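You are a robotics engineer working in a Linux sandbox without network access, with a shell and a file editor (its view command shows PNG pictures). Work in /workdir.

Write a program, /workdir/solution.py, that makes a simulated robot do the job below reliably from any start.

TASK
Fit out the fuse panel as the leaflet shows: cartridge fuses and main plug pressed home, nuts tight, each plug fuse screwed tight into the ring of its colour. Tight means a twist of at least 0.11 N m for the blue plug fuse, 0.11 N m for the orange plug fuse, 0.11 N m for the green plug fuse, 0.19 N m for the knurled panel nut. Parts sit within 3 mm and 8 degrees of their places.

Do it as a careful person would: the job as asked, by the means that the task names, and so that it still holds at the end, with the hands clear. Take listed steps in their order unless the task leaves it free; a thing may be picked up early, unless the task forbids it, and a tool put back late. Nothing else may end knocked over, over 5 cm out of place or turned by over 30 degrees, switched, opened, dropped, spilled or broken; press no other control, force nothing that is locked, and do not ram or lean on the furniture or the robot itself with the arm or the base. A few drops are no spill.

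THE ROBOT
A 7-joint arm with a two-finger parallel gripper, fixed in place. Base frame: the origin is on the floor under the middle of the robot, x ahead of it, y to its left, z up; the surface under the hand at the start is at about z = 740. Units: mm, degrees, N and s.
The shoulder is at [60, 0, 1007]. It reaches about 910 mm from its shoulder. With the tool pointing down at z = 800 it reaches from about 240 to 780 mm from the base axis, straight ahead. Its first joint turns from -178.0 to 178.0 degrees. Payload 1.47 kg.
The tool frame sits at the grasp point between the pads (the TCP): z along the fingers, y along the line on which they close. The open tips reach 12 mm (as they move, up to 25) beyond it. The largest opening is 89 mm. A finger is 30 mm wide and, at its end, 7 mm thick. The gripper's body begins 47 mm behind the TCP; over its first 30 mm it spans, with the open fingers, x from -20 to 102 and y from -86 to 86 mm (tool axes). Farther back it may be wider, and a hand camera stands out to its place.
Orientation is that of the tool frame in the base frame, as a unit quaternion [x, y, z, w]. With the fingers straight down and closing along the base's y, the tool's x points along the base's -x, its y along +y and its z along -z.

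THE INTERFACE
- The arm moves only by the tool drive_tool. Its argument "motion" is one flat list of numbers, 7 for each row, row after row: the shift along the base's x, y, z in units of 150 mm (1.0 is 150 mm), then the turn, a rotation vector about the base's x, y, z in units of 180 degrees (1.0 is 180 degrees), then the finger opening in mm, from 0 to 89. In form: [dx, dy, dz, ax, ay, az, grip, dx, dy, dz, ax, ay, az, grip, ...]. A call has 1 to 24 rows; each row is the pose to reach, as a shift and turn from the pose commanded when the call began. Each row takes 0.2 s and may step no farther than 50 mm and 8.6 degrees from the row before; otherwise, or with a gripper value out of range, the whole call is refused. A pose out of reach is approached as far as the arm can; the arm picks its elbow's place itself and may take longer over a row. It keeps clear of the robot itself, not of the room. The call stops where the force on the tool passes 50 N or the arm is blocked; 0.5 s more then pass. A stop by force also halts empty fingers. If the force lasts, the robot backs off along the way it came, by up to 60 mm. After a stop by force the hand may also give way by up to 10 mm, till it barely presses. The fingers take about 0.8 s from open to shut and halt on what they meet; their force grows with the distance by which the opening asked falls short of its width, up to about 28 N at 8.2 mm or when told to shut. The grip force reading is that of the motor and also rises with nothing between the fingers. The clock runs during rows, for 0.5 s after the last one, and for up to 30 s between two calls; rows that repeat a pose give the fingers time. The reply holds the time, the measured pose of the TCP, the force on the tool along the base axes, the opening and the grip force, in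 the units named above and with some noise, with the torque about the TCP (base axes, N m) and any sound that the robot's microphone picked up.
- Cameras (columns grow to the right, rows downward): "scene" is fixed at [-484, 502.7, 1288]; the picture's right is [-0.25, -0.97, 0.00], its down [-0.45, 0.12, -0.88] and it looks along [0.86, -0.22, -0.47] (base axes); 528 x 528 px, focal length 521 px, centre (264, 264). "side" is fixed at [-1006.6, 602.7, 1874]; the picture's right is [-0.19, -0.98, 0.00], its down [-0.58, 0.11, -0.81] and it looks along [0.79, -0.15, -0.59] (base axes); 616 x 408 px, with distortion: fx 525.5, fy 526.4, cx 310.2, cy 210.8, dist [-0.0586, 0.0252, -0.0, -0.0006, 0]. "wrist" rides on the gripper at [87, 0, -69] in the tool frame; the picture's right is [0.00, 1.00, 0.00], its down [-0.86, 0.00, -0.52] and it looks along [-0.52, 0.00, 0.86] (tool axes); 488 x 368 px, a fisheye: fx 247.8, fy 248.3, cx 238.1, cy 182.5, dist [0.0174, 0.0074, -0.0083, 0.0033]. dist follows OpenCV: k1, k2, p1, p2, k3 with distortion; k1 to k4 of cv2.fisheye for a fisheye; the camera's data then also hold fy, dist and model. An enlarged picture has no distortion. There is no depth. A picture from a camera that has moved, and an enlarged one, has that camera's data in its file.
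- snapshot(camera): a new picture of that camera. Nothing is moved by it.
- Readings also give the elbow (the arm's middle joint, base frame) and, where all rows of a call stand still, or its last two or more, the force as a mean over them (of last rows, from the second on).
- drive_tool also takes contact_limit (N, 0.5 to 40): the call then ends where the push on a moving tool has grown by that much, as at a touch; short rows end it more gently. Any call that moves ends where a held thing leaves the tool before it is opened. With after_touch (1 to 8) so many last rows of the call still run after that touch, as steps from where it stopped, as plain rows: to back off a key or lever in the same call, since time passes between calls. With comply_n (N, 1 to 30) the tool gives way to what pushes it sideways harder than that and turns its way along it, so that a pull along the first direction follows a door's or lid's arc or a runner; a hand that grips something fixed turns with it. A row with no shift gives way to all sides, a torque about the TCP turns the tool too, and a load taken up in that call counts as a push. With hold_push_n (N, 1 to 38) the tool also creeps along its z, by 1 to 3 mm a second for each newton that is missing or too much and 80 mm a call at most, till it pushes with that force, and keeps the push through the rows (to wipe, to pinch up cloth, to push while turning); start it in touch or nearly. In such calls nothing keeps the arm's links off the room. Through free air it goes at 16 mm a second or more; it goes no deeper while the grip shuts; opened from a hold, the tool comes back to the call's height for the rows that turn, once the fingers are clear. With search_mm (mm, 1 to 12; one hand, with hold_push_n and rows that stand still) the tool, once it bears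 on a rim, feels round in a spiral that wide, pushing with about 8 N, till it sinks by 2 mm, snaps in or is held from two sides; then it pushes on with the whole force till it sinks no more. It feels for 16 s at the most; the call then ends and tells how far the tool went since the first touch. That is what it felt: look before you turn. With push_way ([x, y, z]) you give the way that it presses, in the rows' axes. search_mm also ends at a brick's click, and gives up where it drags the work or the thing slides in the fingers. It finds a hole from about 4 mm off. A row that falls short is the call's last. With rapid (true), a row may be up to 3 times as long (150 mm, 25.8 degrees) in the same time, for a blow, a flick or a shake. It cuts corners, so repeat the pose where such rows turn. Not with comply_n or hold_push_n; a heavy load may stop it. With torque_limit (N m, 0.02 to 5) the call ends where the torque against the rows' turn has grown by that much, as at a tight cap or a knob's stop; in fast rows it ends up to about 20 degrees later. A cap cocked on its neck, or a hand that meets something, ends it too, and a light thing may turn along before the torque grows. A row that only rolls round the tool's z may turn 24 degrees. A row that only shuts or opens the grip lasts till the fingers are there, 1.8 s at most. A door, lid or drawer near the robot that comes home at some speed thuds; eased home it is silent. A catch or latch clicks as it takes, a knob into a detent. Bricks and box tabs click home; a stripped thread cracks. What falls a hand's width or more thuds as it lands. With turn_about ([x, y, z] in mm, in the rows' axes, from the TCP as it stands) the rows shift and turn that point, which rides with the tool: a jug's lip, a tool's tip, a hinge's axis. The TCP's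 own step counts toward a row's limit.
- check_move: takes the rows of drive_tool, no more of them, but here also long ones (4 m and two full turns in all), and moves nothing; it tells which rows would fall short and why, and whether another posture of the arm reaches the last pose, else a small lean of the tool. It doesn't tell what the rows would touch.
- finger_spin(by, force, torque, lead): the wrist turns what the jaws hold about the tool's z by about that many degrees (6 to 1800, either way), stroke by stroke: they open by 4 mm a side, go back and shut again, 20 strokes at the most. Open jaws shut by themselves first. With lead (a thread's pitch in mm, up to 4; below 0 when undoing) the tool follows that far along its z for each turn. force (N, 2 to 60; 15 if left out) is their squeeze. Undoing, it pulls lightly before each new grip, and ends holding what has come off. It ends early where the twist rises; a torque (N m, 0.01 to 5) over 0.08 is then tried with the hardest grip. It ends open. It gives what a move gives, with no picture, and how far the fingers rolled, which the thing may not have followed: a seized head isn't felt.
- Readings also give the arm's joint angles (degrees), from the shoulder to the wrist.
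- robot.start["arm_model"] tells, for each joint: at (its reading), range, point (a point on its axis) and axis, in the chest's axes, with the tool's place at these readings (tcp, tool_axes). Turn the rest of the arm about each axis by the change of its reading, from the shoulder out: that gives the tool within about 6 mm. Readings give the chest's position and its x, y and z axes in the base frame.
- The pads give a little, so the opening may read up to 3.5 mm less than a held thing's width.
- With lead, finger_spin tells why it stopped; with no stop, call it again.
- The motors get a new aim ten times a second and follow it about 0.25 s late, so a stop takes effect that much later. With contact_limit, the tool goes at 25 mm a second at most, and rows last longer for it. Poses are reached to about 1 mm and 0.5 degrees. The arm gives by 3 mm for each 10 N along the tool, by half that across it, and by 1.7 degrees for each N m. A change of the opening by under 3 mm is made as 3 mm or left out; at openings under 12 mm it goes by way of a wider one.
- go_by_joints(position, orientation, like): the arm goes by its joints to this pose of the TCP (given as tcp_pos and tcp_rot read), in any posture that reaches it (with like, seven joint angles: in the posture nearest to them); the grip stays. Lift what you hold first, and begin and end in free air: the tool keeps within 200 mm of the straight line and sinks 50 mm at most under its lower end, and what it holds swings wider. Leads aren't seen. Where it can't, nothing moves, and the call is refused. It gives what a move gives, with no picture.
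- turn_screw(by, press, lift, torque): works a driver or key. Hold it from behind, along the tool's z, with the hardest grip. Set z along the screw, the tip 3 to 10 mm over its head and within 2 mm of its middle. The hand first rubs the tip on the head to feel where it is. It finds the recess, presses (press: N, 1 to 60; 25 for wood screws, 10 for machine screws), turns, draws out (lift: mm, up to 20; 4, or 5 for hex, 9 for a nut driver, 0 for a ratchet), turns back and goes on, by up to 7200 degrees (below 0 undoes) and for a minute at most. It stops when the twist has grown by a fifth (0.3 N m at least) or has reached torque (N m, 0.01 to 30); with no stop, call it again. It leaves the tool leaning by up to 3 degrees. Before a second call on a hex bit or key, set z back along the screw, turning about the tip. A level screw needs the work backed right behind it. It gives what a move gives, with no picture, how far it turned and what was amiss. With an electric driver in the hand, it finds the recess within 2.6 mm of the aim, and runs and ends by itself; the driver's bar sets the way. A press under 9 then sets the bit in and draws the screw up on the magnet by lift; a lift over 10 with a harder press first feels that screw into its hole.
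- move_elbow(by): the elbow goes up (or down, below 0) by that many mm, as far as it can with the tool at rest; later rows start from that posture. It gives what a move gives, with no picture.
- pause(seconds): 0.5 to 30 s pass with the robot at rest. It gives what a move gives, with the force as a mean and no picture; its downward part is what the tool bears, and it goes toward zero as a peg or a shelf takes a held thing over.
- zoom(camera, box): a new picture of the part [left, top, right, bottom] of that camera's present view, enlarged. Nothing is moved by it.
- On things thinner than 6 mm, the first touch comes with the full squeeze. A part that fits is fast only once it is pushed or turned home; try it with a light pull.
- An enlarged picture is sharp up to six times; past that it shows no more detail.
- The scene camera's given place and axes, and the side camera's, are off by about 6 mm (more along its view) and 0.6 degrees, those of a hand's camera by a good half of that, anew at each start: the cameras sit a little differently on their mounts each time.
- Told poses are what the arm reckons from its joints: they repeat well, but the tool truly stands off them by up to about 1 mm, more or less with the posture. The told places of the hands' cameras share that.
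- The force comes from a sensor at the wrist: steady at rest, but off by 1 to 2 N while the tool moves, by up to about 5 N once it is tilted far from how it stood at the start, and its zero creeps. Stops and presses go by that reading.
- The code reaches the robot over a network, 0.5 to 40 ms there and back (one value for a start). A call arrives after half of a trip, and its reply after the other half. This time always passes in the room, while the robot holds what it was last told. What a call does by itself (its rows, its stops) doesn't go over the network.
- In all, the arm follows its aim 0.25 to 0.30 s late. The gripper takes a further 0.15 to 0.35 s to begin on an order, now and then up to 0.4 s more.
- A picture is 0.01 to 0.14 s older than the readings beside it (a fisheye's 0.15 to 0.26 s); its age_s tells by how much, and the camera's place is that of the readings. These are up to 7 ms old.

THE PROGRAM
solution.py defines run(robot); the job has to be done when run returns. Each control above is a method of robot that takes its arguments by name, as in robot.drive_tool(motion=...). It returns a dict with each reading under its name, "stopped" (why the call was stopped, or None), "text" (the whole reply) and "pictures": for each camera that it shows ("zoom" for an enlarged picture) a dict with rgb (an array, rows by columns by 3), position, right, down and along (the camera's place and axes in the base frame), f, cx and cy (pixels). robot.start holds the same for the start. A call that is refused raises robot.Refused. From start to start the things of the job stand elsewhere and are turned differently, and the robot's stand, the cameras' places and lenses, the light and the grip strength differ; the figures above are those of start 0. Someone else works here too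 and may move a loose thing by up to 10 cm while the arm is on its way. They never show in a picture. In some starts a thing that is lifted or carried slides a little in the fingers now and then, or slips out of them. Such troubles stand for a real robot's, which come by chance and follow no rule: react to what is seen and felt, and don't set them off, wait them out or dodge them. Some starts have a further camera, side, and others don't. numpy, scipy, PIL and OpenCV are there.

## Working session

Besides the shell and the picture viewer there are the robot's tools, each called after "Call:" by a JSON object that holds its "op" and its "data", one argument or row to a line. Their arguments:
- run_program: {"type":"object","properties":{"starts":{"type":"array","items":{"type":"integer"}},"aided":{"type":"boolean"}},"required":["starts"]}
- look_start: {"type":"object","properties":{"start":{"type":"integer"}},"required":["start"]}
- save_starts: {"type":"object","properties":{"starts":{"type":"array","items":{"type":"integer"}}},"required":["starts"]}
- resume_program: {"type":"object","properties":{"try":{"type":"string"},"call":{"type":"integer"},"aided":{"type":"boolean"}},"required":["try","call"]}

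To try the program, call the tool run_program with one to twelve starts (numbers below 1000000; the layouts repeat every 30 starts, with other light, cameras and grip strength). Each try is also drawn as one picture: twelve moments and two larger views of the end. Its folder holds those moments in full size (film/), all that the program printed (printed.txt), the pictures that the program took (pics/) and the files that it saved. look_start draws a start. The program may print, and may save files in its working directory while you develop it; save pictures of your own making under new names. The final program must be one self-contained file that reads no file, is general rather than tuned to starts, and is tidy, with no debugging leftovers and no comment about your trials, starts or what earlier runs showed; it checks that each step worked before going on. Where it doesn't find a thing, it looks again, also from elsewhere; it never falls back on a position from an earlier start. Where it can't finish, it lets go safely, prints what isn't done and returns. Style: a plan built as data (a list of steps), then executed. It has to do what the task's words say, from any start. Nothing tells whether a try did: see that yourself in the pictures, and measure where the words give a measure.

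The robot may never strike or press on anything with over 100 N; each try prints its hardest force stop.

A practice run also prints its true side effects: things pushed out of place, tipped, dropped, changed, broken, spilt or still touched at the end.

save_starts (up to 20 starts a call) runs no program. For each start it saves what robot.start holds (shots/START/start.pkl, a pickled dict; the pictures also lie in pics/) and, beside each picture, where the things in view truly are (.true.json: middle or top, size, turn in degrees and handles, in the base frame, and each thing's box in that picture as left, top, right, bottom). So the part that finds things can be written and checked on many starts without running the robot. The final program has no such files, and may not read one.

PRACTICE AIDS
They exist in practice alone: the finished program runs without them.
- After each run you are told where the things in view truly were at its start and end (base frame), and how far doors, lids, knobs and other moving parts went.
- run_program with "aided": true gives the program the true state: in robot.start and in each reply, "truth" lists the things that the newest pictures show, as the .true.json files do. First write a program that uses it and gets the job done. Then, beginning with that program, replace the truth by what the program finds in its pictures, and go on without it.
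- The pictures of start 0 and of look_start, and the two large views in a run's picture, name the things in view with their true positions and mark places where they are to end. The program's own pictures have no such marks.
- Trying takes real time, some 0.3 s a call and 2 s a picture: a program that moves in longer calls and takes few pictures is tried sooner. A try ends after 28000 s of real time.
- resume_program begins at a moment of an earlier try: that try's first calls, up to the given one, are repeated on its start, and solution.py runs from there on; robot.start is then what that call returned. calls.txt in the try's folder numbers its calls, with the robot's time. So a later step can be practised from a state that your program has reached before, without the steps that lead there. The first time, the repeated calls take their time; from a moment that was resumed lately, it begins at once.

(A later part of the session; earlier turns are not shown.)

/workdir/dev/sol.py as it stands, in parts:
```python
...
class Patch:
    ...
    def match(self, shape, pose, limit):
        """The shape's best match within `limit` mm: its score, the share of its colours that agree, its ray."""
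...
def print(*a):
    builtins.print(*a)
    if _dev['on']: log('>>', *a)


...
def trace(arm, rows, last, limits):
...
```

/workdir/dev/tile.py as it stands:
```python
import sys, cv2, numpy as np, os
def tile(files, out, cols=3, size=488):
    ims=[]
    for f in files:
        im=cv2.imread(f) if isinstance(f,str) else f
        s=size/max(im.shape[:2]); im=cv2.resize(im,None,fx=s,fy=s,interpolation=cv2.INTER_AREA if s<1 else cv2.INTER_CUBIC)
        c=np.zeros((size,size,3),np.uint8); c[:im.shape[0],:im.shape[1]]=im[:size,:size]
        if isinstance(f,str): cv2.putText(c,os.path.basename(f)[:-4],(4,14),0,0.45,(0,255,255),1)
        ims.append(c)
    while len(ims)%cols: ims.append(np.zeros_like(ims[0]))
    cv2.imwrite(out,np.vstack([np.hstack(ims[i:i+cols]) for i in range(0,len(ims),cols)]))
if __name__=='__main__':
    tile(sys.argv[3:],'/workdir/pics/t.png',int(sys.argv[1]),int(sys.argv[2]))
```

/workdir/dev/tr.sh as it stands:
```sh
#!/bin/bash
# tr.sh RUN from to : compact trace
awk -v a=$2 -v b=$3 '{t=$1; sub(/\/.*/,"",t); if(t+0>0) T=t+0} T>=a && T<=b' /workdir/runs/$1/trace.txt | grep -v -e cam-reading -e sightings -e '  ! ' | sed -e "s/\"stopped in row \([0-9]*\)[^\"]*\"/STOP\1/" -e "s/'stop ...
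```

```bash
cd /workdir && python3 dev/tile.py 2 700 runs/013_start7/d073_799_fuse.jpg runs/013_start7/d074_799_fuse.jpg runs/013_start7/d078_862_fuse.jpg runs/013_start7/d085_871_fuse.jpg; cat src/c_vision.py
```

```text
# ---------------------------------------------------------------- vision
# A look rates each pixel from 0 to 1 by its log colour, taken relative to the bench's wood:
# u is red over green, v is blue over green, l is brightness.

def plainness(u, v):
    return ramp(v - u, 0.2, 0.36) * ramp(v - u, 0.95, 0.75) * ramp(u + v, -0.45, -0.25)


LOOKS = {
    'blue': lambda u, v, l: ramp(v - u, 0.8, 1.05),
    'green': lambda u, v, l: ramp(-u - v / 2, 0.4, 0.6) * ramp(v, 0.3, 0.1),
    'orange': lambda u, v, l: ramp(u, 0.15, 0.27) * ramp(v, -0.2, -0.35),
    'red': lambda u, v, l: ramp(u, 0.22, 0.4) * ramp(v, -0.22, -0.08),
    'copper': lambda u, v, l: ramp(u, 0.12, 0.25) * ramp(v, 0.05, -0.08),
    'brass': lambda u, v, l: ramp(v + 1.3 * u, -0.18, -0.35) * ramp(np.abs(u), 0.33, 0.2),
    'grey': lambda u, v, l: plainness(u, v),
    'steel': lambda u, v, l: plainness(u, v) * ramp(l, -0.55, -0.15),
    'polish': lambda u, v, l: plainness(u, v) * ramp(l, -0.35, 0.15),
    'black': lambda u, v, l: ramp(v - u - l / 4, 0.2, 0.36) * ramp(l, -0.05, -0.4),
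    'label': lambda u, v, l: ramp(v - u, 0.1, 0.25) * ramp(v - u, 0.95, 0.75) * ramp(u, -0.6, -0.45),
    'light': lambda u, v, l: ramp(v - u, 0.1, 0.25) * ramp(l, 0.1, 0.45),
    'dark': lambda u, v, l: ramp(l, 0.1, -0.35),
    'wood': lambda u, v, l: ramp(np.abs(v - u + 0.05), 0.4, 0.25) * ramp(np.abs(v + 1.3 * u), 0.3, 0.2),
    'pine': lambda u, v, l: ramp(v - u, 0.25, 0.1) * ramp(l, -0.25, 0.15),
    'navy': lambda u, v, l: ramp(v - u, 0.6, 0.85),
    'foreign': lambda *colour: 1 - np.maximum(LOOKS['wood'](*colour), LOOKS['pine'](*colour)),
    'ruddy': lambda u, v, l: ramp(u, 0.12, 0.25) * ramp(v + u, -0.1, 0.05),
    'shine': lambda u, v, l: plainness(u, v) * ramp(l - v + u, -0.8, 0.8),
    'pale': lambda u, v, l: ramp(l + v - u, -1, 2),
    'ring': lambda *colour: np.max([LOOKS[name](*colour) for name in COLOURS], axis=0),
}
COLOURS = ('blue', 'orange', 'green')
SHADES = {'light': 1, 'dark': -1}
FAINT = {'steel': 0.6, 'polish': 1.0, 'pine': 0.5, 'black': 0.3}


def log_colour(rgb):
    return np.log(np.asarray(rgb, np.float32) + 6)


class Eye:
    """What is known of one camera: the error of its told place and how wood looks to it."""

    def __init__(self, picture):
        self.fix = np.eye(4)
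        self.learn_wood(picture['rgb'].reshape(-1, 3))

    def learn_wood(self, pixels):
        colour = log_colour(pixels)
        self.wood = log_colour((100, 72, 46))
        for radius in (0.2, 0.15, 0.12):
            off = colour - self.wood
            woody = (np.hypot(off[:, 0] - off[:, 1], off[:, 2] - off[:, 1]) < radius) & (np.abs(off[:, 1]) < 0.6)
            if woody.any():
                self.wood = np.median(colour[woody], axis=0)


class View:
    """One picture; `cover` holds the solids that hide parts of it."""

    def __init__(self, picture, eye, cover=()):
        self.picture, self.eye, self.cover = picture, eye, list(cover)
        self.size = picture['rgb'].shape[:2]
        self.focal = np.array([picture['f'], picture.get('fy', picture['f'])])
        self.centre = np.array([picture['cx'], picture['cy']]) - 0.5
        self.fisheye = picture.get('model') == 'fisheye'
        axes = np.array([picture['right'], picture['down'], picture['along']]).T
        self.told = frame(picture['position'], Rotation.from_matrix(axes).as_matrix())
        self.smooth = cv2.GaussianBlur(picture['rgb'].astype(np.float32), (0, 0), 0.8)
        self.maps = {}

    @property
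    def pose(self):
        return self.told @ self.eye.fix

    def project(self, points, told=False):
        local = carry(inverse(self.told if told else self.pose), points)
        flat, depth = local[..., :2], local[..., 2:]
        if not self.fisheye:
            return flat / np.maximum(depth, 1.0) * self.focal + self.centre
        off = np.arctan2(np.linalg.norm(flat, axis=-1, keepdims=True), depth)
        bent = off * np.polyval([*self.picture['dist'][::-1], 1], np.minimum(off, 1.3) ** 2)
        return unit(flat) * bent * self.focal + self.centre

    def ray(self, pixel):
        return unit(self.pose[:3, :3] @ np.r_[(pixel - self.centre) / self.focal, 1])

    def pixels_per_mm(self, point):
        return self.focal[0] / np.linalg.norm(point - self.pose[:3, 3])

    def look(self, name):
        if name not in self.maps:
            colour = log_colour(self.smooth) - self.eye.wood
            red, green, blue = np.moveaxis(colour, 2, 0)
            self.maps[name] = LOOKS[name](red - green, blue - green, colour.mean(2)).astype(np.float32)
        return self.maps[name]

    def seen(self):
        """1 where the picture shows the room, 0 where it is hidden or blank."""
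        hidden = (paint([self.project(solid) for solid in self.cover], self.size) > 0).astype(np.uint8)
        if self.fisheye:
            rows, columns = np.indices(self.size)
            hidden[np.hypot(columns - self.centre[0], rows - self.centre[1]) > 1.02 * self.focal[0]] = 1
        return 1 - cv2.dilate(hidden, np.ones((7, 7), np.uint8)).astype(np.float32)


class Chart:
    """Several views laid out on one level plane, as if seen from straight above."""

    def __init__(self, views, plane, half, step):
        self.views, self.plane, self.step = views, plane, step
        xs, ys = np.meshgrid(*[np.arange(-h, h + step / 2, step) for h in half])
        self.points = carry(plane, np.dstack([xs, ys, 0 * xs]))
        self.sources = [view.project(self.points).astype(np.float32) for view in views]
        self.weights = [self.lay(view.seen(), source) * unit(view.pose[:3, 3] - self.points)[..., 2] ** 2
                        for view, source in zip(views, self.sources)]
        self.seen, self.maps = (sum(self.weights) > 0.02).astype(np.float32), {}

    @staticmethod
    def lay(image, source):
        return cv2.remap(image, source, None, cv2.INTER_LINEAR)

    def look(self, name):
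        if name not in self.maps:
            total = sum(self.lay(view.look(name), source) * weight
                        for view, source, weight in zip(self.views, self.sources, self.weights))
            self.maps[name] = (total / (sum(self.weights) + 1e-6)).astype(np.float32)
        return self.maps[name]

    def mean(self, name, zone, least=0.7):
        """The mean of a look over the seen part of a zone, with the zone's middle at each point."""
        total, area = (correlate(image, zone) for image in (self.look(name) * self.seen, self.seen))
        return total / np.maximum(area, least * zone.sum())

    def scores(self, shape, heading):
        """From 0 to 1 at each point: how well each of the shape's looks stands out where it should."""
        outlines = [carry(spin(z=heading), points)[:, :2] / self.step for _, points in shape]
        reach = int(np.abs(np.vstack(outlines)).max() + 2)
        labels = paint([outline + reach for outline in outlines], (2 * reach + 1,) * 2)
        contrasts = []
        for name in {look for look, _ in shape if look}:
            own = pieces_of(shape, name)[labels]
            contrasts.append(self.mean(name, own) - self.mean(name, (labels > 0) & ~own))
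        return np.exp(np.mean(np.log(np.clip(contrasts, 0.02, 1)), axis=0))

    def blobs(self, marks):
        """Where round patches, each of a look and radius, stand out on all sides: (contrast, point)."""
        contrasts = []
        for name, radius in marks:
            outer = int((1.4 * radius + 10) / self.step)
            xs, ys = np.meshgrid(*[np.arange(-outer, outer + 1) * self.step] * 2)
            distance = np.hypot(xs, ys)
            ring = (distance > 1.4 * radius + 2) & (distance <= outer * self.step)
            around = np.max([self.mean(name, ring & (side >= 0), 0.05) for side in (xs, -xs, ys, -ys)], axis=0)
            contrasts.append(self.mean(name, distance <= radius) - around)
        contrast = np.exp(np.mean(np.log(np.clip(contrasts, 0.005, 1)), axis=0))
        peaks = (contrast == cv2.dilate(contrast, np.ones((int(44 / self.step),) * 2, np.uint8))) & (contrast > 0.07)
        return list(zip(contrast[peaks], self.points[peaks]))


def best_match(charts, shape, headings):
    """The best score of a shape in charts of one plane, and its pose there."""
    found = []
    for heading in headings:
        score = np.mean([chart.scores(shape, heading) for chart in charts], axis=0)
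        at = np.unravel_index(np.argmax(score), score.shape)
        found.append((score[at], frame(charts[0].points[at], charts[0].plane[:3, :3]) @ spin(z=heading)))
    return max(found, key=lambda entry: entry[0])


def pieces_of(shape, name):
    return np.array([False] + [look == name for look, _ in shape])


def paint(outlines, size):
    """A picture of piece numbers, from 1 on, with later pieces over earlier ones."""
    labels = np.zeros(size, np.uint8)
    for number, outline in enumerate(outlines, 1):
        hull = cv2.convexHull(np.round(np.clip(outline, -2e4, 2e4) * 16).astype(np.int32))
        cv2.fillConvexPoly(labels, hull, number, shift=4)
    return labels


def stencils(shape, labels, border):
    """For each look, +1 where the shape shows it and less than 0 in a border round the shape."""
    square = np.ones((2 * border + 1,) * 2, np.uint8)
    around = (cv2.dilate(labels, square) > 0) & (labels == 0)
    rim = cv2.dilate(around.astype(np.uint8), np.ones((5, 5), np.uint8)) > 0
    for name in {look for look, _ in shape if look}:
        own = pieces_of(shape, name)[labels]
        beside = cv2.dilate((own & rim).astype(np.uint8), square) > 0
        yield name, own.astype(np.float32) - 0.5 * (around & beside).astype(np.float32)


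def ordered(shape, pose, view, stacked):
    """The pieces of a stack along its own z, far ones first."""
    if not stacked:
        return shape
    level = carry(inverse(pose), view.pose[:3, 3])[2]
    return sorted(shape, key=lambda piece: -abs(level - piece[1][:, 2].mean()) - (piece[0] != 'dark') * 3)


def sample(image, pixels):
    return map_coordinates(image, [pixels[..., 1], pixels[..., 0]], order=1)


def outline_points(view, shape, pose):
    """Points along the visible outline of each piece, with their outward normals in the picture."""
    outlines = [view.project(carry(pose, points)) for _, points in shape]
    labels, seen = paint(outlines, view.size), view.seen()
    for number, ((look, points), outline) in enumerate(zip(shape, outlines), 1):
        if look is None:
            continue
        hull = cv2.convexHull(outline.astype(np.float32), returnPoints=False)[:, 0]
        loop = np.r_[hull, hull[0]]
        run = np.r_[0, np.cumsum(np.linalg.norm(np.diff(outline[loop], axis=0), axis=1))]
        steps = np.linspace(0, run[-1], int(np.clip(run[-1] / 4, 12, 150)), endpoint=False)
        model, ahead = (np.stack([np.interp(steps + d, run, points[loop, k]) for k in range(3)], 1)
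                        for d in (0.1, 0.2))
        pixels = view.project(carry(pose, model))
        normals = unit(view.project(carry(pose, ahead)) - pixels)[:, ::-1] * (1, -1)
        inside = np.all((pixels > 5) & (pixels < np.array(view.size[::-1]) - 6), axis=1)
        model, pixels, normals = model[inside], pixels[inside], normals[inside]
        inner, outer = (labels[tuple(np.round(pixels + d * normals).astype(int).T[::-1])] for d in (-1.5, 2.5))
        alike = pieces_of(shape, look) & (look not in SHADES)
        keep = (inner == number) & (outer < number) & ~alike[outer] & (sample(seen, pixels) > 0.99)
        if keep.any():
            yield look, model[keep], pixels[keep], normals[keep]


def edge_marks(view, shape, pose, reach):
    """Pairs the shape's outline with the picture's edges that lie within `reach` mm of it."""
    span = max(1.5, reach * view.pixels_per_mm(pose[:3, 3]))
    offsets = np.arange(-np.ceil(span) - 3, np.ceil(span) + 3.1, 0.5)
    rows = [np.zeros((0, 8))]
    for look, model, pixels, normals in outline_points(view, shape, pose):
        line = pixels[:, None] + normals[:, None] * offsets[:, None]
        colour = np.sqrt(np.stack([sample(view.smooth[..., k], line) for k in range(3)], -1) + 6)
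        drop = (colour[:, 4:-6] - colour[:, 6:-4])
        if look in SHADES:
            strength = SHADES[look] * drop.sum(2) / np.sqrt(3)
        else:
            member = sample(view.look(look), line)
            gate = np.maximum(ramp(member[:, :-10] - member[:, 10:], 0.1, 0.5), FAINT.get(look, 0))
            strength = np.linalg.norm(drop, axis=2) * gate
        peak = np.argmax(strength[:, 1:-1], axis=1) + 1
        before, top, after = (strength[np.arange(len(peak)), peak + k] for k in (-1, 0, 1))
        offset = offsets[5 + peak] + 0.25 * (before - after) / np.minimum(before - 2 * top + after, -1e-6)
        weight = ramp(top, 0.12, 0.4) * (top >= np.maximum(before, after))
        offset = np.where(weight > 0, offset, 0)
        rows.append(np.c_[model, pixels + normals * offset[:, None], normals, weight])
    return np.vstack(rows)


def misses(view, pose, marks):
    return np.sum((view.project(carry(pose, marks[:, :3])) - marks[:, 3:5]) * marks[:, 5:7], axis=1)


def adjust(shape, place, views, spread, reaches, stacked=False):
    """Finds the values x, each within about its spread, for which place(x) fits the views' edges."""
    x, spread = np.zeros(len(spread)), np.array(spread, float)
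    for reach in reaches:
        pose = place(x)
        marks = [edge_marks(view, ordered(shape, pose, view, stacked), pose, reach) for view in views]
        trust = np.concatenate([m[:, 7] for m in marks])
        slack = np.concatenate([np.full(len(m), max(0.5, reach * view.pixels_per_mm(pose[:3, 3]) / 3))
                                for view, m in zip(views, marks)])

        def errors(values):
            trial = place(values)
            return np.concatenate([misses(view, trial, m) for view, m in zip(views, marks)]) / slack

        slope = np.stack([errors(x + 0.01 * step) for step in np.eye(len(x))], 1)
        error = errors(x)
        slope = (slope - error[:, None]) / 0.01
        change = np.zeros(len(x))
        for _ in range(4):
            weight = trust / (1 + (error + slope @ change) ** 2) / 4
            normal = slope.T @ (slope * weight[:, None]) + np.diag(spread ** -2)
            change = -np.linalg.solve(normal, slope.T @ (weight * error) + x / spread ** 2)
        x = x + change
    hits = (trust > 0.2) & (np.abs(error + slope @ change) < 2)
    return place(x), hits.mean() if len(hits) >= 20 else 0.0


def refine(shape, pose, views, spread, reaches=(2.5, 2, 1.2, 0.7, 0.5), stacked=False, axes=None):
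    """The pose that best fits the edges, and the share of the outline that lies on an edge.

    The spread is that of a shift and a turn in `axes` (the base's if left out).
    """
    pivot = frame(pose[:3, 3], None if axes is None else axes[:3, :3])
    return adjust(shape, lambda x: pivot @ nudge(x) @ inverse(pivot) @ pose, views, spread, reaches, stacked)


def calibrate(eye, shape, pose, views):
    """Corrects the hand camera's told place so that a known shape fits all views at once."""
    def place(x):
        eye.fix = nudge(x[6:])
        return pose @ nudge(x[:6])

    spread = (15, 15, 0.15, 0.05, 0.05, 5, 5, 5, 6, 0.5, 0.5, 0.5)
    return adjust(shape, place, views, spread, (9, 7, 5, 3, 2, 1.2, 0.8, 0.8))


def grain(image, faint):
    """The direction of the edge at each pixel, as the cosine and sine of twice its angle; 0 where there is none."""
    across, down = (np.atleast_3d(cv2.Sobel(image, cv2.CV_32F, *order)) / 8 for order in ((1, 0), (0, 1)))
    total = np.sum(across ** 2 + down ** 2, axis=2) + faint ** 2
    return np.sum(across ** 2 - down ** 2, axis=2) / total, np.sum(2 * across * down, axis=2) / total


def correlate(image, stencil):
    return cv2.filter2D(image, -1, stencil.astype(np.float32), borderType=cv2.BORDER_CONSTANT)


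class Patch:
    """The part of an enlarged view around one point, scaled down for matching."""

    RESOLUTION, HALF = 1.3, 70

    def __init__(self, view, point):
        self.view, self.scale = view, self.RESOLUTION / view.pixels_per_mm(point)
        self.offset = self.HALF - view.project(point) * self.scale
        self.seen, self.maps = self.lay(view.seen()), {}
        inner = cv2.erode(self.seen, np.ones((3, 3)))
        self.grain = [part * inner for part in grain(self.lay(np.sqrt(view.smooth + 6)), 0.3)]

    def lay(self, image):
        soft = cv2.GaussianBlur(image, (0, 0), 0.4 / self.scale)
        return cv2.warpAffine(soft, np.c_[np.eye(2) * self.scale, self.offset], (2 * self.HALF + 1,) * 2)

    def look(self, name):
        if name not in self.maps:
            self.maps[name] = (2 * self.lay(self.view.look(name)) - 1) * self.seen
        return self.maps[name]

    def match(self, shape, pose, limit):
        """The shape's best match within `limit` mm: its score, the share of its colours that agree, its ray."""
        shape = ordered(shape, pose, self.view, True)
        middle = self.view.project(pose[:3, 3])
        outlines = [(self.view.project(carry(pose, points)) - middle) * self.scale for _, points in shape]
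        reach = int(np.abs(np.vstack(outlines)).max() + 4)
        labels = paint([outline + reach for outline in outlines], (2 * reach + 1,) * 2)
        colours = area = 0
        for name, stencil in stencils(shape, labels, 2):
            colours = colours + correlate(self.look(name), stencil)
            area = area + correlate(self.seen, np.abs(stencil))
        drawing = np.dstack([labels == number for number in range(len(shape) + 1)]).astype(np.float32)
        lines = grain(cv2.GaussianBlur(drawing, (0, 0), 0.7), 0.3)
        score = colours + 3 * sum(correlate(seen, drawn) for seen, drawn in zip(self.grain, lines))
        rows, columns = np.indices(score.shape)
        x, y = middle * self.scale + self.offset
        score[np.hypot(columns - x, rows - y) > max(0.75, limit * self.RESOLUTION)] = -1e9
        at = np.unravel_index(np.argmax(score), score.shape)
        return score[at], colours[at] / max(area[at], 100), self.view.ray((at[::-1] - self.offset) / self.scale)


def meet(origins, rays, guess):
    """The point nearest to these rays; the guess settles what they leave open."""
    across = [np.eye(3) - np.outer(ray, ray) for ray in rays]
    return np.linalg.solve(sum(across) + 2e-3 * np.eye(3),
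                           sum(a @ origin for a, origin in zip(across, origins)) + 2e-3 * guess)


def recognise(shape, guesses, views, limit, spread=(5, 5, 5, 12, 12, 12), axes=None):
    """The pose of a small part within `limit` mm of one of the guesses, and how well it matches, up to 1."""
    point = guesses[0][:3, 3]
    patches = [Patch(view, point) for view in views]
    origins = [view.pose[:3, 3] for view in views]
    rough = []
    for guess in guesses:
        scores, _, rays = zip(*[patch.match(shape, guess, limit) for patch in patches])
        rough.append((sum(scores), frame(meet(origins, rays, point), guess[:3, :3])))
    fine = []
    for pose in guesses[:1] + [pose for _, pose in sorted(rough, key=lambda entry: -entry[0])[:4]]:
        pose, fit = refine(shape, pose, views, spread, (3, 2.5, 2, 1.2, 0.7, 0.5), True, axes)
        scores, shares, _ = zip(*[patch.match(shape, pose, 0.8) for patch in patches])
        fine.append((max(sum(scores), 1) * fit, pose, fit * ramp(np.mean(shares), -0.05, 0.2)))
    return max(fine, key=lambda entry: entry[0])[1:]
```

View /workdir/pics/t.png

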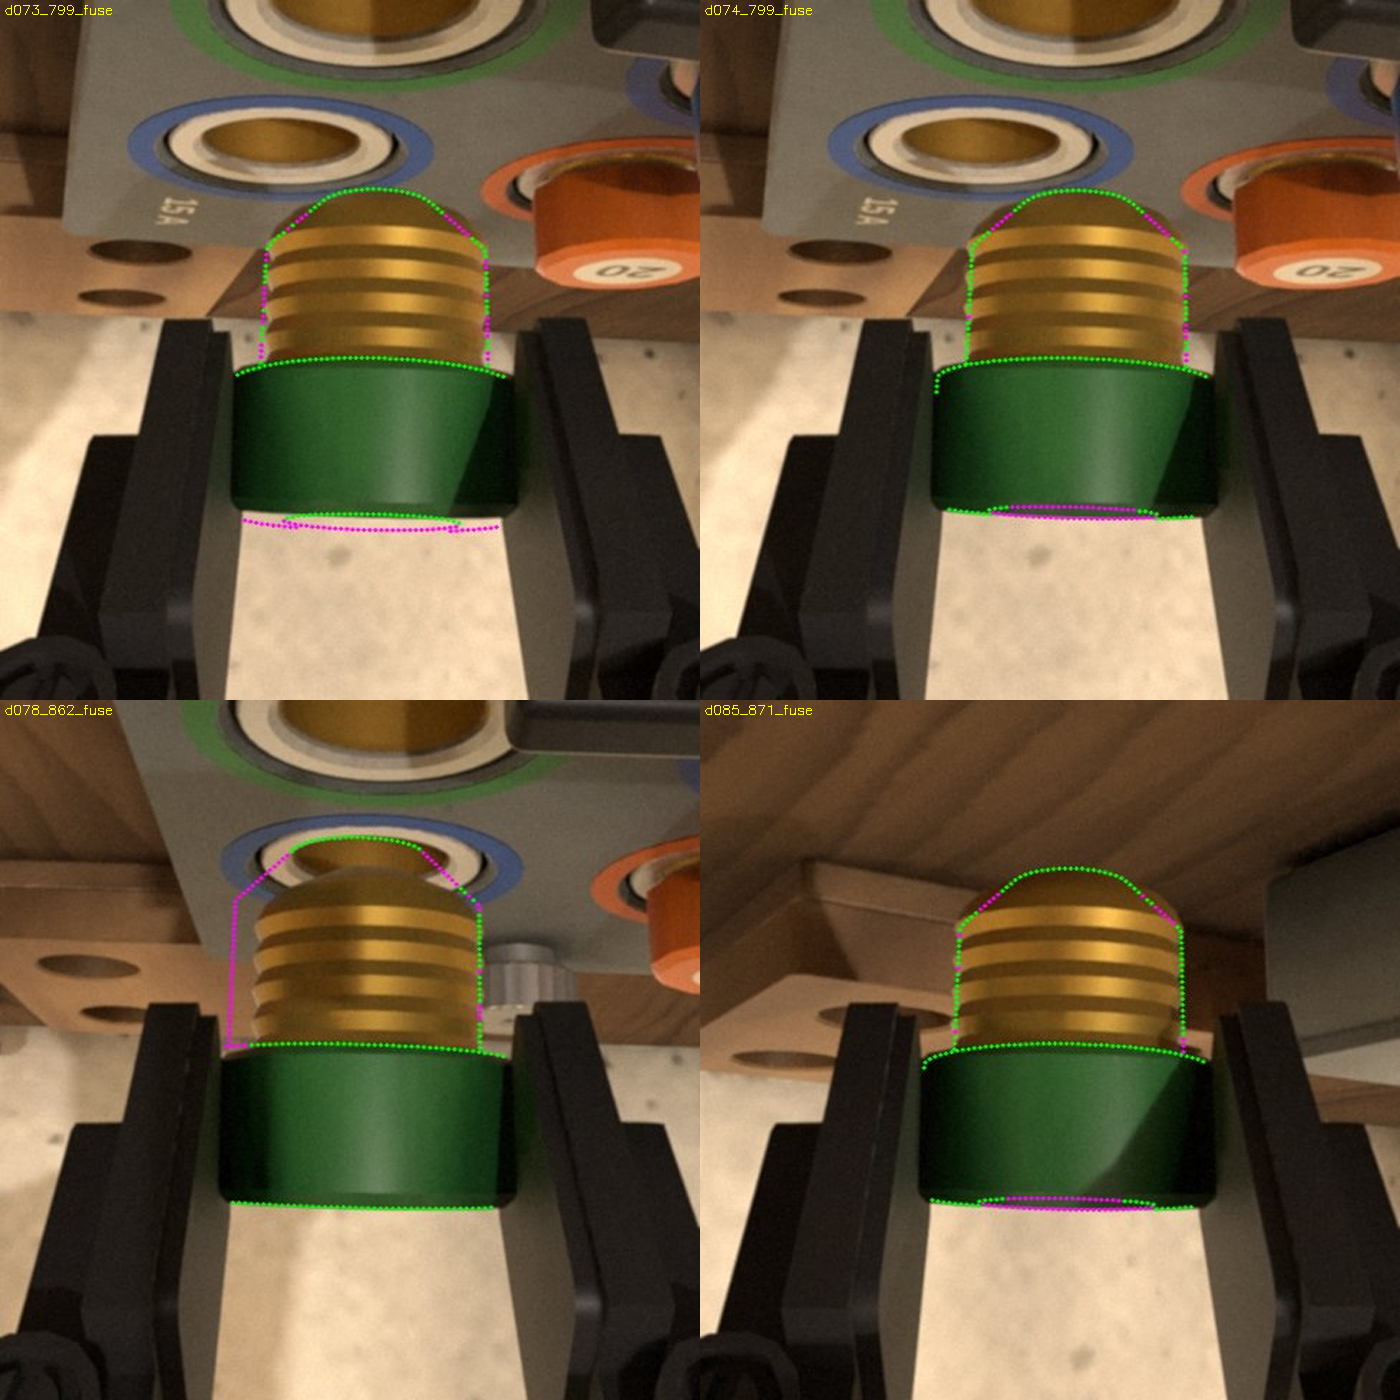

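```bash
cd /workdir && grep -n '>>' runs/013_start6/log.txt | grep -v done; python3 - <<'E'
import re,glob,numpy as np
# all calls with a large j7 change and tiny TCP change: report change of j1,j3 and lag/force
for run in sorted(glob.glob('runs/013_start*')):
    prev=None; out=[]
    for l in open(run+'/trace.txt'):
        m=re.match(r"\s+([\d.]+) (\d+) (\{.*?\}|)\s*p \[(.*?)\] lag \[(.*?)\] F \[(.*?)\] Mz (\S+) w (\S+) q \[(.*?)\]",l)
        if not m: continue
        t=float(m[1]);n=int(m[2]);p=np.array(m[4].split(),float);lag=np.array(m[5].split(),float);F=np.array(m[6].split(','),float);q=np.array(m[9].split(),float)
        if prev and abs(q[6]-prev[2][6])>60 and np.linalg.norm(p-prev[1])<15:
            dq=q-prev[2]
            out.append((t,n,dq[6]/n,(t-prev[0]-.5)/n,dq[0],dq[2],np.hypot(*lag[:2]),np.hypot(*F[:2]),q[0],q[2],q[4],q[5]))
        prev=(t,p,q)
    o=np.array(out)
    if len(o):
        for name,sel in (('fwd',o[:,2]>0),('back',o[:,2]<0)):
            s=o[sel]; print(run[-7:],name,len(s),'deg/row %.1f s/row %.2f'%(np.median(s[:,2]),np.median(s[:,3])),'|dq1| med %.1f max %.0f'%(np.median(abs(s[:,4])),abs(s[:,4]).max()),'lag med %.1f max %.1f'%(np.median(s[:,6]),s[:,6].max()),'F med %.1f max %.1f'%(np.median(s[:,7]),s[:,7].max()))
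        for r in o[(o[:,7]>5)|(o[:,6]>3)]: print('    ',np.round(r,1))
E
```

```text
184:639/941 >> plug fuse 1: the part is no longer between the fingers
_start0 fwd 43 deg/row 15.9 s/row 0.21 |dq1| med 22.0 max 28 lag med 0.7 max 1.4 F med 2.5 max 4.7
_start0 back 42 deg/row -21.0 s/row 0.21 |dq1| med 23.0 max 27 lag med 0.6 max 1.5 F med 0.5 max 1.2
start10 fwd 47 deg/row 15.7 s/row 0.21 |dq1| med 24.0 max 28 lag med 0.6 max 1.6 F med 1.1 max 5.6
start10 back 41 deg/row -21.2 s/row 0.21 |dq1| med 23.0 max 28 lag med 0.6 max 1.4 F med 0.4 max 1.2
     [ 2.451e+02  9.000e+00  1.590e+01  2.000e-01  2.700e+01 -3.000e+01
  1.600e+00  5.600e+00  5.800e+01 -3.000e+00  1.000e+00  4.400e+01]
_start6 fwd 45 deg/row 7.5 s/row 0.21 |dq1| med 23.0 max 29 lag med 0.6 max 4.1 F med 2.6 max 8.5
_start6 back 44 deg/row -21.2 s/row 0.22 |dq1| med 23.0 max 28 lag med 0.7 max 12.0 F med 0.6 max 15.3
     [ 6.258e+02  2.300e+01  6.300e+00  2.000e-01  2.600e+01 -3.000e+01
  4.100e+00  8.500e+00  4.700e+01 -2.200e+01  1.700e+01  5.000e+01]
     [ 6.317e+02  7.000e+00 -2.140e+01  2.000e-01 -2.600e+01  3.300e+01
  1.200e+01  1.530e+01  3.100e+01 -2.000e+00  2.000e+00  4.900e+01]
_start7 fwd 45 deg/row 16.0 s/row 0.21 |dq1| med 16.0 max 23 lag med 0.6 max 1.7 F med 2.7 max 4.3
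_start7 back 44 deg/row -21.5 s/row 0.22 |dq1| med 14.0 max 25 lag med 0.5 max 1.4 F med 0.8 max 1.9
_start9 fwd 46 deg/row 7.4 s/row 0.21 |dq1| med 23.0 max 29 lag med 0.6 max 1.3 F med 1.3 max 4.4
_start9 back 46 deg/row -21.2 s/row 0.21 |dq1| med 24.0 max 29 lag med 0.6 max 1.0 F med 0.5 max 1.3
```

```bash
cd /workdir && bash dev/tr.sh 013_start6 603 641 170; echo; bash dev/tr.sh 013_start0 585 640 170 | head -30
```

```text
 603.8 20 {c: 3.5} p [579.9 277.6 809.3] lag [0.41 -0.53 -9.16] F [-0.2 1.2 -0.6] Mz 0.02 w 32.4 q [22 34 7 98 -6 49 -133] [STOP15]
604/864 felt (0 0) height 5.17 side [-0.6 0.82] [-0. 0.12] [-0.2 1.2 -0.6]
 608.3 20 {t: 0.1} p [580.1 277.3 807.5] lag [0.23 0.61 0.21] F [-3.0 -0.5 -0.1] Mz 0.01 w 32.4 q [45 36 -20 97 16 50 12] 
 612.5 18 {t: 0.1} p [580. 277.2 805.8] lag [0.11 0.25 0.49] F [-1.0 2.5 -3.8] Mz 0.01 w 32.4 q [66 44 -47 96 38 56 141] 
612/884 stroke 301.04 left 1.53 z 805.80 [-1. 2.5 -3.8] twist 0.01 32.40 28.10 None
 613.7 1 p [580.8 276.2 806.4] lag [-0.69 1.25 -0.11] F [-0.1 0.8 -0.7] Mz 0.01 w 39.9 q [66 44 -47 96 38 56 141] 
 614.5 1 p [580.2 277.1 806.2] lag [-0.2 0.6 0.56] F [-0.3 0.7 -0.8] Mz 0.01 w 39.9 q [66 44 -47 96 38 56 141] 
 616.6 7 p [580.1 276.8 806.7] lag [-0.1 0.9 0.06] F [0.0 0.7 -0.5] Mz 0.01 w 39.9 q [44 35 -18 98 14 49 -6] 
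 618.5 6 p [580.9 276.5 807.] lag [-0.9 1.2 -0.24] F [-0.2 0.5 -0.8] Mz 0.01 w 39.9 q [21 34 8 98 -6 48 -132] 
 619.3 1 p [580.8 276.5 806.9] lag [-0.8 1.2 -0.14] F [-0.4 0.7 -0.6] Mz 0.0 w 39.9 q [21 34 8 98 -6 48 -132] 
 620.5 1 p [580.7 275.1 807.2] lag [-0.7 2.6 -0.44] F [-1.5 -2.5 0.6] Mz 0.03 w 32.4 q [21 34 8 98 -6 48 -132] 
 625.8 23 {t: 0.1} p [576.6 275.4 805.2] lag [3.41 2.3 -0.04] F [-7.8 -3.5 3.2] Mz 0.02 w 32.1 q [47 36 -22 98 17 50 14] 
 628.5 20 {t: 0.1} p [577.7 277.2 804.3] lag [2.32 0.5 -0.54] F [-0.8 0.5 -0.4] Mz -0.13 w 32.1 q [57 39 -35 97 28 53 75] ['stopped in row 11: the torque grew by the amou
628/918 stroke 227.90 left -0.75 z 804.30 [-0.8 0.5 -0.4] twist -0.13 32.10 28.10 stopped in row 11: the torque grew by the amount asked; the commanded pose is now the me
 629.7 1 p [577.7 277.2 804.4] lag [0. 0. -0.1] F [0.0 0.8 -0.3] Mz 0.01 w 39.9 q [57 39 -35 97 27 53 75] 
 631.7 7 p [576. 289.1 807.6] lag [1.7 -11.9 -3.3] F [1.7 15.2 -0.8] Mz -1.07 w 38.7 q [31 34 -2 98 2 49 -75] 
 632.9 3 p [579.6 277.5 807.4] lag [-1.9 -0.3 -3.1] F [0.0 0.5 2.6] Mz -0.01 w 41.7 q [19 34 11 98 -7 49 -144] 
 633.6 1 p [579.6 277.9 807.4] lag [-1.9 -0.7 -3.1] F [-0.2 0.2 3.3] Mz -0.01 w 41.7 q [19 34 11 98 -8 49 -144] 
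 634.4 1 p [579.6 277.9 807.5] lag [-1.9 -0.7 -3.2] F [0.0 0.1 3.2] Mz -0.01 w 41.7 q [19 34 11 98 -8 49 -144] 
 635.2 1 p [579.6 277.9 807.5] lag [-1.9 -0.7 -3.2] F [-0.1 0.3 3.2] Mz -0.01 w 41.7 q [19 34 11 98 -8 49 -144] 
 636.0 1 p [579.6 277.9 807.5] lag [-1.9 -0.7 -3.2] F [-0.3 0.2 3.2] Mz -0.01 w 41.7 q [19 34 11 98 -8 49 -144] 
 636.7 1 p [579.6 277.9 807.5] lag [-1.9 -0.7 -3.2] F [-0.1 0.1 3.3] Mz -0.01 w 41.7 q [19 34 11 98 -8 49 -144] 
 637.5 1 p [579.6 277.9 807.5] lag [-1.9 -0.7 -3.2] F [-0.1 -0.1 3.2] Mz -0.01 w 41.7 q [19 34 11 98 -8 49 -144] 
 639.1 1 p [578.8 279.6 808.7] lag [-1.1 -2.4 -4.4] F [0.1 1.8 4.8] Mz -0.01 w 0.0 q [19 34 11 98 -8 49 -143] 
639/941 >> plug fuse 1: the part is no longer between the fingers
639/941 ===== plug fuse 1 1
 640.1 2 p [578.8 279.6 808.7] lag [-1.1 -2.4 -4.4] F [0.1 1.8 4.9] Mz 0.0 w 0.0 q [19 34 11 98 -8 49 -143] 

 585.2 9 {t: 0.1} p [510.3 417.8 813.9] lag [0.65 0.15 -0.45] F [-3.9 -2.6 3.4] Mz 0.02 w 32.9 q [60 40 -22 89 17 55 -21] 
 587.6 9 {t: 0.1} p [510.7 419.2 812.4] lag [0.25 -1.25 -0.51] F [-1.8 1.4 1.6] Mz -0.03 w 32.9 q [79 50 -50 88 42 61 123] 
 588.4 1 {t: 0.1} p [511. 419.2 812.2] lag [-0.05 -1.25 -0.49] F [-1.8 2.4 1.7] Mz 0.0 w 32.9 q [80 51 -52 88 44 62 139] 
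588/833 stroke 330.46 left 5.91 z 812.20 [-1.8 2.4 1.7] twist 0.00 32.90 27.60 None
 589.5 1 p [511.1 417.9 811.8] lag [-0.15 0.05 -0.09] F [0.0 0.5 0.0] Mz 0.0 w 39.2 q [80 51 -52 88 44 62 139] 
 591.5 7 p [511.2 418.7 811.4] lag [-0.25 -0.75 0.31] F [-0.2 0.2 -0.4] Mz 0.0 w 39.2 q [62 41 -25 89 19 55 -10] 
 593.4 6 p [511.2 418.6 811.6] lag [-0.25 -0.65 0.11] F [-0.1 0.2 0.1] Mz -0.01 w 39.2 q [42 38 1 90 -1 52 -136] 
 594.1 1 p [511.3 418.5 811.3] lag [-0.35 -0.55 0.41] F [-0.2 0.3 0.1] Mz -0.01 w 39.2 q [42 38 1 90 -1 52 -136] 
 595.3 1 p [511.3 418.4 811.4] lag [-0.35 -0.45 0.31] F [-0.2 0.0 0.4] Mz 0.0 w 32.9 q [42 38 1 90 -1 52 -136] 
 597.8 9 {t: 0.1} p [510.1 418.1 810.1] lag [0.85 -0.15 0.01] F [-3.2 -2.2 0.8] Mz 0.01 w 32.9 q [65 42 -29 89 23 56 11] 
 599.1 8 {t: 0.1} p [510.6 418.3 809.8] lag [0.35 -0.35 -1.12] F [-0.4 -0.1 0.0] Mz -0.16 w 32.9 q [70 44 -35 89 29 57 50] ['stopped in row 4: the torque grew by the amou
599/846 stroke 202.74 left 3.88 z 809.80 [-0.4 -0.1 0.] twist -0.16 32.90 27.90 stopped in row 4: the torque grew by the amount asked; the commanded pose is now the measu
 600.2 1 p [510. 418.5 809.7] lag [0.6 -0.2 0.1] F [0.2 0.3 0.1] Mz -0.01 w 39.6 q [70 44 -35 89 29 57 49] 
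 602.2 7 p [510. 418.6 810.1] lag [0.6 -0.3 -0.3] F [0.0 0.0 0.1] Mz 0.0 w 39.6 q [46 38 -4 90 3 52 -99] 
 603.1 2 p [509.6 418.8 809.8] lag [1. -0.5 0.] F [-0.4 0.6 -0.2] Mz -0.01 w 39.6 q [38 38 6 90 -4 52 -141] 
 603.9 1 p [509.8 418.6 809.9] lag [0.8 -0.3 -0.1] F [-0.3 0.3 -0.1] Mz -0.01 w 39.6 q [38 38 6 90 -4 52 -141] 
 604.6 1 p [509.7 418.6 809.8] lag [0.9 -0.3 0.] F [-0.2 0.4 -0.1] Mz -0.01 w 39.6 q [38 38 6 90 -4 52 -141] 
 605.4 1 p [509.7 418.6 809.9] lag [0.9 -0.3 -0.1] F [-0.1 0.3 0.0] Mz -0.01 w 39.6 q [38 38 6 90 -4 52 -141] 
 606.1 1 p [509.7 418.6 809.9] lag [0.9 -0.3 -0.1] F [-0.2 0.3 0.0] Mz -0.02 w 39.6 q [38 38 6 90 -4 52 -141] 
 606.9 1 p [509.7 418.6 809.9] lag [0.9 -0.3 -0.1] F [-0.1 0.3 0.0] Mz -0.02 w 39.6 q [38 38 6 90 -4 52 -141] 
 607.6 1 p [509.7 418.6 809.9] lag [0.9 -0.3 -0.1] F [-0.1 0.2 -0.3] Mz -0.01 w 39.6 q [38 38 6 90 -4 52 -141] 
 608.8 1 p [509.9 418.5 810.] lag [0.7 -0.2 -0.2] F [-0.2 -1.2 0.4] Mz -0.02 w 32.9 q [38 38 6 90 -4 52 -141] 
 609.5 1 p [509.9 418.5 810.] lag [0.7 -0.2 -0.2] F [0.3 -0.4 -0.2] Mz 0.15 w 32.9 q [39 38 5 90 -4 52 -139] 
610/857 twist 0.16 -138.80 [0.3 -0.4 -0.2] 810.00
 610.3 1 p [509.9 418.5 810.] lag [0.7 -0.2 -0.2] F [0.2 0.1 -0.3] Mz 0.16 w 32.9 q [41 38 3 90 -2 52 -137] 
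610/859 twist 0.17 -136.90 [0.2 0.1 -0.3] 810.00
 611.1 1 p [509.9 418.6 809.9] lag [0.7 -0.3 -0.1] F [0.2 0.5 -0.2] Mz 0.2 w 32.9 q [41 38 2 90 -2 52 -134] 
611/860 twist 0.21 -134.10 [0.2 0.5 -0.2] 809.90
 612.2 1 p [509.9 418.6 810.] lag [0.7 -0.3 -0.2] F [0.0 0.3 -0.2] Mz -0.01 w 39.6 q [41 38 2 90 -2 52 -134] 
 614.5 2 {c: 12} p [509.7 418.9 853.9] lag [0.9 -0.66 -0.1] F [0.0 0.3 -0.1] Mz 0.01 w 39.6 q [41 34 3 88 -2 57 -134] 
```

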